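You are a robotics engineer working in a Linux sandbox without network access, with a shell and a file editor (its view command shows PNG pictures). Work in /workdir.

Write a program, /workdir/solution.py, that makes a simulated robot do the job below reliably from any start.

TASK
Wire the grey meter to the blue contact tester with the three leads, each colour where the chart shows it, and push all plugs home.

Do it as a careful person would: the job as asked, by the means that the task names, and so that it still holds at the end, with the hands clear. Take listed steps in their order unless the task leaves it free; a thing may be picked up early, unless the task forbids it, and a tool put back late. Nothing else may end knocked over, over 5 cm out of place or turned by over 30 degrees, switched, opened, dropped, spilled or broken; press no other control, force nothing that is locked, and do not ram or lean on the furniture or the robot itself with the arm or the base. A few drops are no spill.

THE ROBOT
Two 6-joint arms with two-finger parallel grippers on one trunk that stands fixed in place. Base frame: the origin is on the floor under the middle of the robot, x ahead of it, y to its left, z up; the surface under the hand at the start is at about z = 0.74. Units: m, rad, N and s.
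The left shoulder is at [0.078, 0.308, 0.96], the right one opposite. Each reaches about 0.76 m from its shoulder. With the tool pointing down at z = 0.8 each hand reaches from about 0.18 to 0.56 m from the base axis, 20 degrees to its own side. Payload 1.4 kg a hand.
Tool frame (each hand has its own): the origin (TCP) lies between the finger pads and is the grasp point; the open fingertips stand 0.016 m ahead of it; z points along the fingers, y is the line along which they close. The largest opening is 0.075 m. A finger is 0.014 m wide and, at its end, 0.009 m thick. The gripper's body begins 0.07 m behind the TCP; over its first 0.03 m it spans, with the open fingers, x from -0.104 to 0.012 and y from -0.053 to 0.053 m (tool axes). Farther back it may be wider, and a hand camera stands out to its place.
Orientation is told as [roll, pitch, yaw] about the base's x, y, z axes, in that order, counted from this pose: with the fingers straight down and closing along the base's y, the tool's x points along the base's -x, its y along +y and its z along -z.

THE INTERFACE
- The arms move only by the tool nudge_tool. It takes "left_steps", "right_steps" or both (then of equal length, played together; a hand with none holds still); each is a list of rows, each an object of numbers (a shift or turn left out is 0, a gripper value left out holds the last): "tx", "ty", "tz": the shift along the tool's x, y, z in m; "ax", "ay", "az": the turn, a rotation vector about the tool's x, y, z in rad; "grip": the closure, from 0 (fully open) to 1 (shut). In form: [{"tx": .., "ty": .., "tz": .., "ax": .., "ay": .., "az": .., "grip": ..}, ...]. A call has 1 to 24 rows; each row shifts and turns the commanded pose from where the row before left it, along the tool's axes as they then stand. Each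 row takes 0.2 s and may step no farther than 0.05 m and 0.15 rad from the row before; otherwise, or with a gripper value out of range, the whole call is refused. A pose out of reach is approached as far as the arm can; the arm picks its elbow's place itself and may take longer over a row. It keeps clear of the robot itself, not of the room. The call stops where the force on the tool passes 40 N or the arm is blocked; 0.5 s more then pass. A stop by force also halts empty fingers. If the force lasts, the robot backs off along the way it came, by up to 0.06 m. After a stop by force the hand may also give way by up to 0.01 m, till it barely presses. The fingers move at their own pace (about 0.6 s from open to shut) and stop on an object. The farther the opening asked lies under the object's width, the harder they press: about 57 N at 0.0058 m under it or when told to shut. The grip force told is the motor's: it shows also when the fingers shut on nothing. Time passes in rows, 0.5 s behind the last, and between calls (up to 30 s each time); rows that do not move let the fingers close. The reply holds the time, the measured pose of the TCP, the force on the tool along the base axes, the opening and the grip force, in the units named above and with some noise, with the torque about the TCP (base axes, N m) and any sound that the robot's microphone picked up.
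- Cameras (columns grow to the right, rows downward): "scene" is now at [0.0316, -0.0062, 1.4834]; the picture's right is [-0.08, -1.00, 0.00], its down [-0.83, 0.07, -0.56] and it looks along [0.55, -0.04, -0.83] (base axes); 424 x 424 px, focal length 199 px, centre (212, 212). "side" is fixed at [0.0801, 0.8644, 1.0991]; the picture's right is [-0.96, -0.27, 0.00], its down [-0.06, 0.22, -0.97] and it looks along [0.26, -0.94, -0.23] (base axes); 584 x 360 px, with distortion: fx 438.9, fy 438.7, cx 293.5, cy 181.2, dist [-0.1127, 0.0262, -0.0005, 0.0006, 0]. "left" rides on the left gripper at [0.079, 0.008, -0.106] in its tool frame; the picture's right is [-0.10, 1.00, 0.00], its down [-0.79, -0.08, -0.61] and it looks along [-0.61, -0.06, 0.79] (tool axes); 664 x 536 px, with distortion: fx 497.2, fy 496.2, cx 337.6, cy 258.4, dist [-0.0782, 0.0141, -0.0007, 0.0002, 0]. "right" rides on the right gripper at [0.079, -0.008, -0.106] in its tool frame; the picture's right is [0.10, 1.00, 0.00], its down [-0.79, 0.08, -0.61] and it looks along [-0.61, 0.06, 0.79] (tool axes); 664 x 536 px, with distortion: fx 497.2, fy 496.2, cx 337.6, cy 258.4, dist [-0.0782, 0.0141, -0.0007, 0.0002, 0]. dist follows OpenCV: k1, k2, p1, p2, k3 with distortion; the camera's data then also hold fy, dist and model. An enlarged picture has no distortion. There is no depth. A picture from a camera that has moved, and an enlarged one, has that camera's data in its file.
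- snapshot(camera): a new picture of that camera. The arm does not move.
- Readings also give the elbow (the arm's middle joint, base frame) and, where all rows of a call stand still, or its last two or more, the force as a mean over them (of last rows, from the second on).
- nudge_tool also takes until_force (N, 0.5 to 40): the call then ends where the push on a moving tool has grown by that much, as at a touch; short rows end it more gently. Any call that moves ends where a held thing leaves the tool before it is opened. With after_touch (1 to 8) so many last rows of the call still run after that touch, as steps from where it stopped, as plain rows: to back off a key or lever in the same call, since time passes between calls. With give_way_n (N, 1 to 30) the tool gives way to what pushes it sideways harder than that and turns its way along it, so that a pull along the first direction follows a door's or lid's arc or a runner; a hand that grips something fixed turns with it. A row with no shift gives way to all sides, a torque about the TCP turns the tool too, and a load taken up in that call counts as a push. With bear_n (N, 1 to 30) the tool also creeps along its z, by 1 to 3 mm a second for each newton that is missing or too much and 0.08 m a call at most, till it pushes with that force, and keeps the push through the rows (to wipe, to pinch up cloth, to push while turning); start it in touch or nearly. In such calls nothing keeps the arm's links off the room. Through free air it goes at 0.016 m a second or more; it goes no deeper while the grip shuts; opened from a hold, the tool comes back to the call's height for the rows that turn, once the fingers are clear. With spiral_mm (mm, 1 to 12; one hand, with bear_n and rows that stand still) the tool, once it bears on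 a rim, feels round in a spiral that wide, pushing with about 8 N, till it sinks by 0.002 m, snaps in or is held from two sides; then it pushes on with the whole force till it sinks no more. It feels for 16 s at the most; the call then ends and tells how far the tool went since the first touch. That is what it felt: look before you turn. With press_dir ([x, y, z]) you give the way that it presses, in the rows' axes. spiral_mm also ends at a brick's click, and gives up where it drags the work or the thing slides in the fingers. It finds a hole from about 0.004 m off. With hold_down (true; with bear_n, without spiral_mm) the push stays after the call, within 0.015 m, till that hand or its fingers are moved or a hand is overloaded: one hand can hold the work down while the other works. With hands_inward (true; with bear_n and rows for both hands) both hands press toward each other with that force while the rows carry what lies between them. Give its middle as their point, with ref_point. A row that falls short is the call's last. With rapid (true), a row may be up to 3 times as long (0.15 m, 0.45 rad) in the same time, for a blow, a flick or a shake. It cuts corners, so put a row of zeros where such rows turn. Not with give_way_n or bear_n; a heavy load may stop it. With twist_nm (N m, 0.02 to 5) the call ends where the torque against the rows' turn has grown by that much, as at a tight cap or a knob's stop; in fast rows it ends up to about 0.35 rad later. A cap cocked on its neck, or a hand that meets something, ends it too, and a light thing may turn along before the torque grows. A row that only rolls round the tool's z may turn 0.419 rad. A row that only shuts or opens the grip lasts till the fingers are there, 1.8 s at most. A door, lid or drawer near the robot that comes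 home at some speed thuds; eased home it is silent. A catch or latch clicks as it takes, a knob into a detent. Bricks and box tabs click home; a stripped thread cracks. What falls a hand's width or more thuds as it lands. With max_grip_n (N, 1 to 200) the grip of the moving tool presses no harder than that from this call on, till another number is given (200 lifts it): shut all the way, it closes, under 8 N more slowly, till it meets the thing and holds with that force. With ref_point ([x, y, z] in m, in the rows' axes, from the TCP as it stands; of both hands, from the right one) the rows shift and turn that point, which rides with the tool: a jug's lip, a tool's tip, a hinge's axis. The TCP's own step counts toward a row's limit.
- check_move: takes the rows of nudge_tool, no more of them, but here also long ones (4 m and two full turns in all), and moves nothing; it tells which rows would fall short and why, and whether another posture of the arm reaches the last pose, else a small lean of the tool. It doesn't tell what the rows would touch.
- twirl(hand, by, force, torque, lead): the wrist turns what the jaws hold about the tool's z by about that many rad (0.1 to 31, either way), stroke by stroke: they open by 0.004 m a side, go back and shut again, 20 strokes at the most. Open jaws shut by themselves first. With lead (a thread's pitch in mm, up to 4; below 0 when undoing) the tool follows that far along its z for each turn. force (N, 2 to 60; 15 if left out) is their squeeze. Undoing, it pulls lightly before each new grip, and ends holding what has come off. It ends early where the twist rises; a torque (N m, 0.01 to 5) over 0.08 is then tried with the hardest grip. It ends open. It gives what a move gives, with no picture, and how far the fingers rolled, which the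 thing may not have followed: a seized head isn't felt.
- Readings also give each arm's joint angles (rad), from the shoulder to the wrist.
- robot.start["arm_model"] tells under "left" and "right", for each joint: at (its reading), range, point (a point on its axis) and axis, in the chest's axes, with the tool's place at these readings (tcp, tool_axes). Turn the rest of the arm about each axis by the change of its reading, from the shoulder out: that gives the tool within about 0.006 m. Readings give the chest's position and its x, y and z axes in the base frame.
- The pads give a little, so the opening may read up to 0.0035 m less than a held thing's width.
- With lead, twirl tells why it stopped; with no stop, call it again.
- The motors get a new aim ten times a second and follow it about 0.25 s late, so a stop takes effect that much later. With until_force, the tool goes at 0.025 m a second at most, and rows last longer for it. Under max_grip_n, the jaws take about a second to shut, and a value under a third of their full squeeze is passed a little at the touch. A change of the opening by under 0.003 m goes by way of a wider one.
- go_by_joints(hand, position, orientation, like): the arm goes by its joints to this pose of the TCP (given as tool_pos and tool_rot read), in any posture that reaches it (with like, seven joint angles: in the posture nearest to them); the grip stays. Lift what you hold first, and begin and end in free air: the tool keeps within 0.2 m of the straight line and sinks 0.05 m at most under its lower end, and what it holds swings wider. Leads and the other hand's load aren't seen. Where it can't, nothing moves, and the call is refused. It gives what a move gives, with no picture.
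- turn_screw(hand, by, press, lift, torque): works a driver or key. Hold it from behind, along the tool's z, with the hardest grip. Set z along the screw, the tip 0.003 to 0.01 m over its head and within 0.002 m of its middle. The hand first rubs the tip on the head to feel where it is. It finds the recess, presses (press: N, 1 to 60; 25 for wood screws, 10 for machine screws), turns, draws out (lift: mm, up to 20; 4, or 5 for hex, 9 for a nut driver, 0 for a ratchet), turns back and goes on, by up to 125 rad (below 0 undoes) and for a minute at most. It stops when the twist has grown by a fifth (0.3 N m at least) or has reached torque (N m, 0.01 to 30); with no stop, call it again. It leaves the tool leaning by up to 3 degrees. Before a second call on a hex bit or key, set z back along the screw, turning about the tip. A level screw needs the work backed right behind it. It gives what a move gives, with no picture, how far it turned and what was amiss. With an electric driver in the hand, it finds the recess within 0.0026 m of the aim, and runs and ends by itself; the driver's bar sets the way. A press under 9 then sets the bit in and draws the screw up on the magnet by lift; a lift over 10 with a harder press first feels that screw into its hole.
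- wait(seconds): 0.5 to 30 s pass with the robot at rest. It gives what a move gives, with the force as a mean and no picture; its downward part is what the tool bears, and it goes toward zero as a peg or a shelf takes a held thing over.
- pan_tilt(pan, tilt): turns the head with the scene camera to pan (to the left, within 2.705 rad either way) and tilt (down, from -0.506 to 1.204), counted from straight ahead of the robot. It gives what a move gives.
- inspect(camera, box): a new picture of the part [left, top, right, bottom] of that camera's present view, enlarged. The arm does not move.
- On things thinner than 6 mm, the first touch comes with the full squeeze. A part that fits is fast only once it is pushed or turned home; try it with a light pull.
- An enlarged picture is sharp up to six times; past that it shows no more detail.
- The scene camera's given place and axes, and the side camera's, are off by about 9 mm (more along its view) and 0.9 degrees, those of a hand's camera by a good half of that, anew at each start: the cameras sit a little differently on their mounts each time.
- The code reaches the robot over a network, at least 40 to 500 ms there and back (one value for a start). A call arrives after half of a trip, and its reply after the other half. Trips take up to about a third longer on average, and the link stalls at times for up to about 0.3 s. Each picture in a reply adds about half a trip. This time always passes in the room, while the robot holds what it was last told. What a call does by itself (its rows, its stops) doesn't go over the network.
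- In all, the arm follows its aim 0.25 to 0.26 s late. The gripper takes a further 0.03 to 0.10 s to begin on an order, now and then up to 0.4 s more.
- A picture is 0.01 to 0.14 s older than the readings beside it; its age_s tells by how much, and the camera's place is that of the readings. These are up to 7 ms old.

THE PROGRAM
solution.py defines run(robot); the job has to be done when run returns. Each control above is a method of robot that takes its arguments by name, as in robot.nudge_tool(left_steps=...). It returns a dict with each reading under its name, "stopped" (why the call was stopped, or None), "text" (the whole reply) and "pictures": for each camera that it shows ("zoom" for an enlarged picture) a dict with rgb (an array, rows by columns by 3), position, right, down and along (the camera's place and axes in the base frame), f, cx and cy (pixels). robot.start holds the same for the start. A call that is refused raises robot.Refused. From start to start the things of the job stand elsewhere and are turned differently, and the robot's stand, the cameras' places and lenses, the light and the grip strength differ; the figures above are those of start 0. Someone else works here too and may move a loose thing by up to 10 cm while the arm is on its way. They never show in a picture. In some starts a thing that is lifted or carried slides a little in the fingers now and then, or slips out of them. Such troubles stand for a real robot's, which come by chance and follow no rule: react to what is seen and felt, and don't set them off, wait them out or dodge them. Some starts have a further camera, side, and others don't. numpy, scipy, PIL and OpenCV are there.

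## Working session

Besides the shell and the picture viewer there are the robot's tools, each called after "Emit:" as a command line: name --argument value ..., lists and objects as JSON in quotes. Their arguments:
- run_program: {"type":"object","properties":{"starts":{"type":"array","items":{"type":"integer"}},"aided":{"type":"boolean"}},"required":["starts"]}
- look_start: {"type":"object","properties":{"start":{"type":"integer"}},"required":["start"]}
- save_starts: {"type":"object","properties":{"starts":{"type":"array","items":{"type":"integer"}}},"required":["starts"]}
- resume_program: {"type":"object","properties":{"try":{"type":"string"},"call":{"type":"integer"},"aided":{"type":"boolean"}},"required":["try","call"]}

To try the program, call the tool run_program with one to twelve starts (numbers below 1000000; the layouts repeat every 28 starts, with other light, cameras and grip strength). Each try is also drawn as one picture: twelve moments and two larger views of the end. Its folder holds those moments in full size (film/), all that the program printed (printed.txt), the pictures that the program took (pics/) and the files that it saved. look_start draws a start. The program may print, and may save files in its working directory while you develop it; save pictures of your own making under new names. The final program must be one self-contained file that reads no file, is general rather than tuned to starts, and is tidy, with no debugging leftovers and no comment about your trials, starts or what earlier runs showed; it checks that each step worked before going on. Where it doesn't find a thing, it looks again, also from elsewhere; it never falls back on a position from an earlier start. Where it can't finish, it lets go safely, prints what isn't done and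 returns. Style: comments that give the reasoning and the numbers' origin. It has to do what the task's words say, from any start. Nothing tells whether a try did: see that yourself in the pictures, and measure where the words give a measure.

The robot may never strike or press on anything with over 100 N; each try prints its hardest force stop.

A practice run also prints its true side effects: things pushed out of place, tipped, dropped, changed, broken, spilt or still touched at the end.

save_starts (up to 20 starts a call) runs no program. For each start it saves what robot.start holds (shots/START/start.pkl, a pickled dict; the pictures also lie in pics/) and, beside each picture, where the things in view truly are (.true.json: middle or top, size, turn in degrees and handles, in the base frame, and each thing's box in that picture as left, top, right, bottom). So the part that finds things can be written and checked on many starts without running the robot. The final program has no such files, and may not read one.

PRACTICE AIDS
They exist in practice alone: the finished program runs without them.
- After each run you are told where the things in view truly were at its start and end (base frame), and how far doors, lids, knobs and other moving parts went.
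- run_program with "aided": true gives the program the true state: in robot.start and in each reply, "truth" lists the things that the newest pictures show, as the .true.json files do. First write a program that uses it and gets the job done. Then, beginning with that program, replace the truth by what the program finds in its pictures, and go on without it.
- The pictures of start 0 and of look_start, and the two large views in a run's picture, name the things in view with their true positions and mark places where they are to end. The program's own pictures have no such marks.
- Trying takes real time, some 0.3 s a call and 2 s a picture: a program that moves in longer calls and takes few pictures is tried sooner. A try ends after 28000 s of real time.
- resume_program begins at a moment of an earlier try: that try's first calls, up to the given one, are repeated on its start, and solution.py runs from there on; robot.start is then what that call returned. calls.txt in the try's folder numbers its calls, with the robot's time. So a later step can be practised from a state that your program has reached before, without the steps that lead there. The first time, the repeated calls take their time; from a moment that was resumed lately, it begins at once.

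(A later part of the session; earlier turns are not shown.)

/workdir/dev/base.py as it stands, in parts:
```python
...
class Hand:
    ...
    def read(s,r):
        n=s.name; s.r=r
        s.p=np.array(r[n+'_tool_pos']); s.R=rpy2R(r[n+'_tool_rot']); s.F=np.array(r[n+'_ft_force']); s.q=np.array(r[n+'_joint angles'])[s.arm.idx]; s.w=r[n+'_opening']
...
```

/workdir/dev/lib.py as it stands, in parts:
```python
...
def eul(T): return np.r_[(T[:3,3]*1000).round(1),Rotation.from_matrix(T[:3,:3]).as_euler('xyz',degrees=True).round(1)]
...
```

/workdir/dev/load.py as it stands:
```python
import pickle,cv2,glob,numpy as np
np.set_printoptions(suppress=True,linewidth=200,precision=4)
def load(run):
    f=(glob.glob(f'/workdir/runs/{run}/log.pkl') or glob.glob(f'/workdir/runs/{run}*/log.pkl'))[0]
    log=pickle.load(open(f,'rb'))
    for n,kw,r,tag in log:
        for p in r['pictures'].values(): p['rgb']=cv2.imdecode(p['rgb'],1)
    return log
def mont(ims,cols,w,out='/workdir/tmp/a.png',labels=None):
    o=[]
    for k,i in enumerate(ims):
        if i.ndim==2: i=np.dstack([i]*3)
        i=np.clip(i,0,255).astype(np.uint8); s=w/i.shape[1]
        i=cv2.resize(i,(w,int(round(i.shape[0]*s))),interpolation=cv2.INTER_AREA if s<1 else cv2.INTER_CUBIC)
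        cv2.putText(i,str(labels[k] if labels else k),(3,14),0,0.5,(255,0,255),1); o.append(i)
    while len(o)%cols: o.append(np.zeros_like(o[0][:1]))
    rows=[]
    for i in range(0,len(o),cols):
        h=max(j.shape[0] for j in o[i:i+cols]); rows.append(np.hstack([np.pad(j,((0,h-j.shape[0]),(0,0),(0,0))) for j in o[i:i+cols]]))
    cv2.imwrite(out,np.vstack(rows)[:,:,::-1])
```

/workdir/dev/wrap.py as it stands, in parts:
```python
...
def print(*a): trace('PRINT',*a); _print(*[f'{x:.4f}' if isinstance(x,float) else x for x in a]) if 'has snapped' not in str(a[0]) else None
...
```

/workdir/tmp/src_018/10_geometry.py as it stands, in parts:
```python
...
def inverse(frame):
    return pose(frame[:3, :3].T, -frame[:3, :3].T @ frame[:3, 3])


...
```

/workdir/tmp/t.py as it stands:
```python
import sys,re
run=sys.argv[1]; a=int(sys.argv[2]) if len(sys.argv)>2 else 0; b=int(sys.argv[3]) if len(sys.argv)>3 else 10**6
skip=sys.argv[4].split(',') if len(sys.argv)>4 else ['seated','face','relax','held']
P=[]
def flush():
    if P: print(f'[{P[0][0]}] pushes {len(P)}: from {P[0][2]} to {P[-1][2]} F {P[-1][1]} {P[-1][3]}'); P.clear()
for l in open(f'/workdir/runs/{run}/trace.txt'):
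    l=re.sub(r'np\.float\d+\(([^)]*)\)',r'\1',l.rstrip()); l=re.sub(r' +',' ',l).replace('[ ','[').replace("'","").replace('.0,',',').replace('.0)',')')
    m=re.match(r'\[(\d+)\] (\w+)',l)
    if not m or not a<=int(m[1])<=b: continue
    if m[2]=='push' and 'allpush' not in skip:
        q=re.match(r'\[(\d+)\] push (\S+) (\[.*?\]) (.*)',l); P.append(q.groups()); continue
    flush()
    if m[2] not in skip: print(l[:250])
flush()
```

Emit:
run_program --starts '[83,92,94,78,28,32,35,37]' --aided true

```text
start 83: the program ran to its end; ended at 1217 s after 619 calls; force stops 0; side effects: none; picture: runs/019_start83/film.png
truly, at the start (base frame, m): black test lead middle [0.263, 0.071, 0.742]; black plug middle [0.272, 0.286, 0.747], turned -74.0 degrees; black plug middle [0.396, -0.105, 0.747], turned -75.0 degrees; yellow test lead middle [0.275, -0.048, 0.743]; yellow plug middle [0.362, 0.217, 0.747], turned -82.0 degrees; yellow plug middle [0.392, -0.282, 0.747], turned -83.0 degrees; red test lead middle [0.436, -0.086, 0.742]; red plug middle [0.502, 0.218, 0.747], turned -84.0 degrees; red plug middle [0.561, -0.369, 0.747], turned -84.0 degrees; blue contact tester middle [0.551, -0.152, 0.789], turned -88.0 degrees; grey meter middle [0.562, 0.069, 0.798], turned -90.0 degrees
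truly, at the end (base frame, m): black test lead middle [0.361, 0.017, 0.765]; black plug middle [0.482, 0.003, 0.787], turned -89.0 degrees; black plug middle [0.469, -0.089, 0.787], turned -87.0 degrees; yellow test lead middle [0.319, -0.061, 0.757]; yellow plug middle [0.483, 0.091, 0.787], turned -90.0 degrees; yellow plug middle [0.474, -0.221, 0.787], turned -87.0 degrees; red test lead middle [0.388, -0.051, 0.754]; red plug middle [0.482, 0.135, 0.787], turned -90.0 degrees; red plug middle [0.471, -0.133, 0.787], turned -87.0 degrees
Trying again: the meter's face is not in sight.
Trying again: the hand's camera does not show the black plug.
Trying again: the hand's camera does not show the black plug.
Trying again: the hand's camera does not show the black plug.
Trying again: the hand's camera does not show the black plug.
Trying again: the hand's camera does not show the black plug.
seated 6 cpu 283

start 92: the program ran to its end; ended at 1061 s after 608 calls; force stops 0; side effects: none; picture: runs/019_start92/film.png
truly, at the start (base frame, m): black test lead middle [0.461, 0.191, 0.745]; black plug middle [0.326, 0.369, 0.747], turned -31.0 degrees; black plug middle [0.679, 0.16, 0.747], turned -31.0 degrees; yellow test lead middle [0.438, 0.178, 0.742]; yellow plug middle [0.301, 0.411, 0.747], turned -37.0 degrees; yellow plug middle [0.699, 0.109, 0.747], turned -37.0 degrees; red test lead middle [0.317, 0.234, 0.743]; red plug middle [0.21, 0.538, 0.747], turned -47.0 degrees; red plug middle [0.615, 0.109, 0.747], turned -46.0 degrees; grey meter middle [0.426, 0.465, 0.798], turned -37.0 degrees; blue contact tester middle [0.594, 0.298, 0.789], turned -47.0 degrees
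truly, at the end (base frame, m): black test lead middle [0.368, 0.221, 0.765]; black plug middle [0.431, 0.362, 0.787], turned -37.0 degrees; black plug middle [0.491, 0.293, 0.787], turned -47.0 degrees; yellow test lead middle [0.37, 0.189, 0.755]; yellow plug middle [0.36, 0.414, 0.787], turned -37.0 degrees; yellow plug middle [0.58, 0.195, 0.787], turned -48.0 degrees; red test lead middle [0.296, 0.208, 0.745]; red plug middle [0.325, 0.44, 0.787], turned -37.0 degrees; red plug middle [0.521, 0.26, 0.787], turned -47.0 degrees
Trying again: the hand's camera does not show the black plug.
Trying again: the fingers do not have the yellow lead alone.
Trying again: the fingers do not have the yellow lead alone.
Trying again: the fingers do not have the yellow lead alone.
Trying again: the hand's camera does not show the yellow plug.
Trying again: the hand's camera does not show the yellow plug.
Trying again: the hand's camera does not show the yellow plug.
Trying again: the hand's camera does not show the yellow plug.
Trying again: the fingers do not have the yellow lead alone.
seated 6 cpu 277

start 94: the program ran to its end; ended at 1308 s after 642 calls; force stops 0; side effects: none; picture: runs/019_start94/film.png
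truly, at the start (base frame, m): black test lead middle [0.349, -0.114, 0.743]; black plug middle [0.454, 0.077, 0.747], turned -99.0 degrees; black plug middle [0.391, -0.328, 0.747], turned -99.0 degrees; yellow test lead middle [0.478, -0.124, 0.742]; yellow plug middle [0.592, 0.121, 0.747], turned -93.0 degrees; yellow plug middle [0.57, -0.379, 0.747], turned -93.0 degrees; red test lead middle [0.291, -0.082, 0.742]; red plug middle [0.418, 0.215, 0.747], turned -89.0 degrees; red plug middle [0.426, -0.375, 0.747], turned -89.0 degrees; blue contact tester middle [0.587, -0.252, 0.789], turned -91.0 degrees
truly, at the end (base frame, m): black test lead middle [0.373, -0.109, 0.764]; black plug middle [0.505, -0.101, 0.787], turned -90.0 degrees; black plug middle [0.51, -0.184, 0.787], turned -91.0 degrees; yellow test lead middle [0.421, -0.178, 0.752]; yellow plug middle [0.504, -0.013, 0.787], turned -89.0 degrees; yellow plug middle [0.601, -0.363, 0.747], turned -75.0 degrees; red test lead middle [0.301, -0.09, 0.743]; red plug middle [0.504, 0.031, 0.787], turned -89.0 degrees; red plug middle [0.508, -0.228, 0.787], turned -91.0 degrees; blue contact tester middle [0.587, -0.252, 0.789], turned -91.0 degrees; grey meter middle [0.584, -0.034, 0.798], turned -89.0 degrees
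Trying again: the fingers do not have the yellow lead alone.
Trying again: the fingers do not have the yellow lead alone.
Trying again: the fingers do not have the yellow lead alone.
Trying again: the fingers do not have the yellow lead alone.
Trying again: the fingers do not have the yellow lead alone.
Trying again: the fingers do not have the yellow lead alone.
Trying again: the fingers do not have the yellow lead alone.
Trying again: the fingers do not have the yellow lead alone.
Trying again: the fingers do not have the yellow lead alone.
Not done: the yellow plug is not home in the tester's socket 4.
seated 5 cpu 314

start 78: the program ran to its end; ended at 568 s after 347 calls; force stops 0; side effects: none; picture: runs/019_start78/film.png
truly, at the start (base frame, m): black test lead middle [0.291, -0.099, 0.743]; black plug middle [0.353, 0.112, 0.747], turned -85.0 degrees; black plug middle [0.376, -0.3, 0.747], turned -87.0 degrees; yellow test lead middle [0.268, -0.087, 0.742]; yellow plug middle [0.391, 0.158, 0.747], turned -89.0 degrees; yellow plug middle [0.369, -0.342, 0.747], turned -93.0 degrees; red test lead middle [0.401, -0.09, 0.742]; red plug middle [0.534, 0.209, 0.747], turned -90.0 degrees; red plug middle [0.529, -0.381, 0.747], turned -90.0 degrees; blue contact tester middle [0.545, -0.221, 0.789], turned -101.0 degrees; grey meter middle [0.539, 0.029, 0.798], turned -83.0 degrees
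truly, at the end (base frame, m): black test lead middle [0.336, -0.083, 0.76]; black plug middle [0.468, -0.046, 0.787], turned -84.0 degrees; black plug middle [0.48, -0.141, 0.787], turned -101.0 degrees; yellow test lead middle [0.292, -0.115, 0.756]; yellow plug middle [0.457, 0.042, 0.787], turned -84.0 degrees; yellow plug middle [0.454, -0.271, 0.787], turned -101.0 degrees; red test lead middle [0.32, -0.073, 0.756]; red plug middle [0.453, 0.085, 0.787], turned -83.0 degrees; red plug middle [0.472, -0.184, 0.787], turned -100.0 degrees
seated 6 cpu 152

start 28: the program ran to its end; ended at 644 s after 357 calls; force stops 0; side effects: none; picture: runs/019_start28/film.png
truly, at the start (base frame, m): black test lead middle [0.375, 0.013, 0.743]; black plug middle [0.485, 0.2, 0.747], turned -101.0 degrees; black plug middle [0.411, -0.2, 0.747], turned -99.0 degrees; yellow test lead middle [0.283, -0.105, 0.743]; yellow plug middle [0.355, 0.152, 0.747], turned -86.0 degrees; yellow plug middle [0.417, -0.341, 0.747], turned -83.0 degrees; red test lead middle [0.356, -0.04, 0.743]; red plug middle [0.488, 0.261, 0.747], turned -88.0 degrees; red plug middle [0.493, -0.329, 0.747], turned -90.0 degrees; blue contact tester middle [0.552, -0.187, 0.789], turned -93.0 degrees; grey meter middle [0.562, 0.036, 0.798], turned -85.0 degrees
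truly, at the end (base frame, m): black test lead middle [0.387, -0.037, 0.761]; black plug middle [0.488, -0.036, 0.787], turned -85.0 degrees; black plug middle [0.477, -0.117, 0.787], turned -93.0 degrees; yellow test lead middle [0.314, -0.087, 0.756]; yellow plug middle [0.481, 0.052, 0.787], turned -86.0 degrees; yellow plug middle [0.47, -0.249, 0.787], turned -93.0 degrees; red test lead middle [0.363, -0.032, 0.756]; red plug middle [0.478, 0.096, 0.787], turned -86.0 degrees; red plug middle [0.474, -0.161, 0.787], turned -93.0 degrees
seated 6 cpu 150

start 32: the program ran to its end; ended at 1004 s after 578 calls; force stops 4, the hardest at 47 N; side effects: none; picture: runs/019_start32/film.png
truly, at the start (base frame, m): black test lead middle [0.36, -0.126, 0.743]; black plug middle [0.444, 0.074, 0.747], turned -94.0 degrees; black plug middle [0.415, -0.336, 0.747], turned -93.0 degrees; yellow test lead middle [0.347, -0.018, 0.743]; yellow plug middle [0.49, 0.212, 0.747], turned -97.0 degrees; yellow plug middle [0.4, -0.28, 0.747], turned -98.0 degrees; red test lead middle [0.352, -0.184, 0.743]; red plug middle [0.47, 0.121, 0.747], turned -79.0 degrees; red plug middle [0.498, -0.466, 0.747], turned -87.0 degrees; blue contact tester middle [0.6, -0.255, 0.789], turned -90.0 degrees; grey meter middle [0.599, -0.027, 0.798], turned -90.0 degrees
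truly, at the end (base frame, m): black test lead middle [0.396, -0.188, 0.761]; black plug middle [0.519, -0.093, 0.787], turned -90.0 degrees; black plug middle [0.52, -0.189, 0.787], turned -89.0 degrees; yellow test lead middle [0.354, -0.203, 0.749]; yellow plug middle [0.395, 0.064, 0.747], turned -56.0 degrees; yellow plug middle [0.519, -0.321, 0.787], turned -90.0 degrees; red test lead middle [0.359, -0.214, 0.75]; red plug middle [0.419, 0.059, 0.747], turned -70.0 degrees; red plug middle [0.52, -0.234, 0.787], turned -89.0 degrees; blue contact tester middle [0.6, -0.255, 0.789], turned -90.0 degrees
Trying again: something holds the left hand.
Trying again: something holds the right hand.
Trying again: the fingers do not have the red lead alone.
Not done: the red plug is not home in the meter's socket 1.
Not done: the yellow plug is not home in the meter's socket 2.
seated 4 cpu 262

start 35: the program ran to its end; ended at 577 s after 349 calls; force stops 0; side effects: none; picture: runs/019_start35/film.png
truly, at the start (base frame, m): black test lead middle [0.313, -0.098, 0.743]; black plug middle [0.396, 0.101, 0.747], turned -94.0 degrees; black plug middle [0.383, -0.308, 0.747], turned -95.0 degrees; yellow test lead middle [0.287, -0.114, 0.742]; yellow plug middle [0.356, 0.149, 0.747], turned -82.0 degrees; yellow plug middle [0.426, -0.345, 0.747], turned -84.0 degrees; red test lead middle [0.428, -0.075, 0.742]; red plug middle [0.516, 0.211, 0.747], turned -88.0 degrees; red plug middle [0.536, -0.379, 0.747], turned -88.0 degrees; grey meter middle [0.543, 0.028, 0.798], turned -87.0 degrees; blue contact tester middle [0.536, -0.206, 0.789], turned -85.0 degrees
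truly, at the end (base frame, m): black test lead middle [0.322, -0.113, 0.762]; black plug middle [0.467, -0.042, 0.787], turned -88.0 degrees; black plug middle [0.451, -0.148, 0.787], turned -84.0 degrees; yellow test lead middle [0.316, -0.12, 0.754]; yellow plug middle [0.462, 0.046, 0.787], turned -87.0 degrees; yellow plug middle [0.462, -0.279, 0.787], turned -85.0 degrees; red test lead middle [0.389, -0.088, 0.763]; red plug middle [0.46, 0.09, 0.787], turned -88.0 degrees; red plug middle [0.454, -0.192, 0.787], turned -85.0 degrees
seated 6 cpu 146

start 37: the program ran to its end; ended at 544 s after 362 calls; force stops 0; side effects: none; picture: runs/019_start37/film.png
truly, at the start (base frame, m): black test lead middle [0.359, -0.195, 0.743]; black plug middle [0.4, 0.017, 0.747], turned -77.0 degrees; black plug middle [0.494, -0.382, 0.747], turned -77.0 degrees; yellow test lead middle [0.267, -0.014, 0.743]; yellow plug middle [0.363, 0.251, 0.747], turned -80.0 degrees; yellow plug middle [0.39, -0.234, 0.747], turned -76.0 degrees; red test lead middle [0.3, -0.102, 0.742]; red plug middle [0.46, 0.173, 0.747], turned -96.0 degrees; red plug middle [0.394, -0.413, 0.747], turned -103.0 degrees; blue contact tester middle [0.547, -0.215, 0.789], turned -99.0 degrees; grey meter middle [0.527, 0.019, 0.798], turned -87.0 degrees
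truly, at the end (base frame, m): black test lead middle [0.35, -0.147, 0.76]; black plug middle [0.45, -0.051, 0.787], turned -88.0 degrees; black plug middle [0.479, -0.138, 0.787], turned -98.0 degrees; yellow test lead middle [0.296, -0.083, 0.756]; yellow plug middle [0.446, 0.037, 0.787], turned -88.0 degrees; yellow plug middle [0.459, -0.268, 0.787], turned -99.0 degrees; red test lead middle [0.292, -0.096, 0.755]; red plug middle [0.445, 0.081, 0.787], turned -88.0 degrees; red plug middle [0.472, -0.181, 0.787], turned -98.0 degrees
seated 6 cpu 155
```

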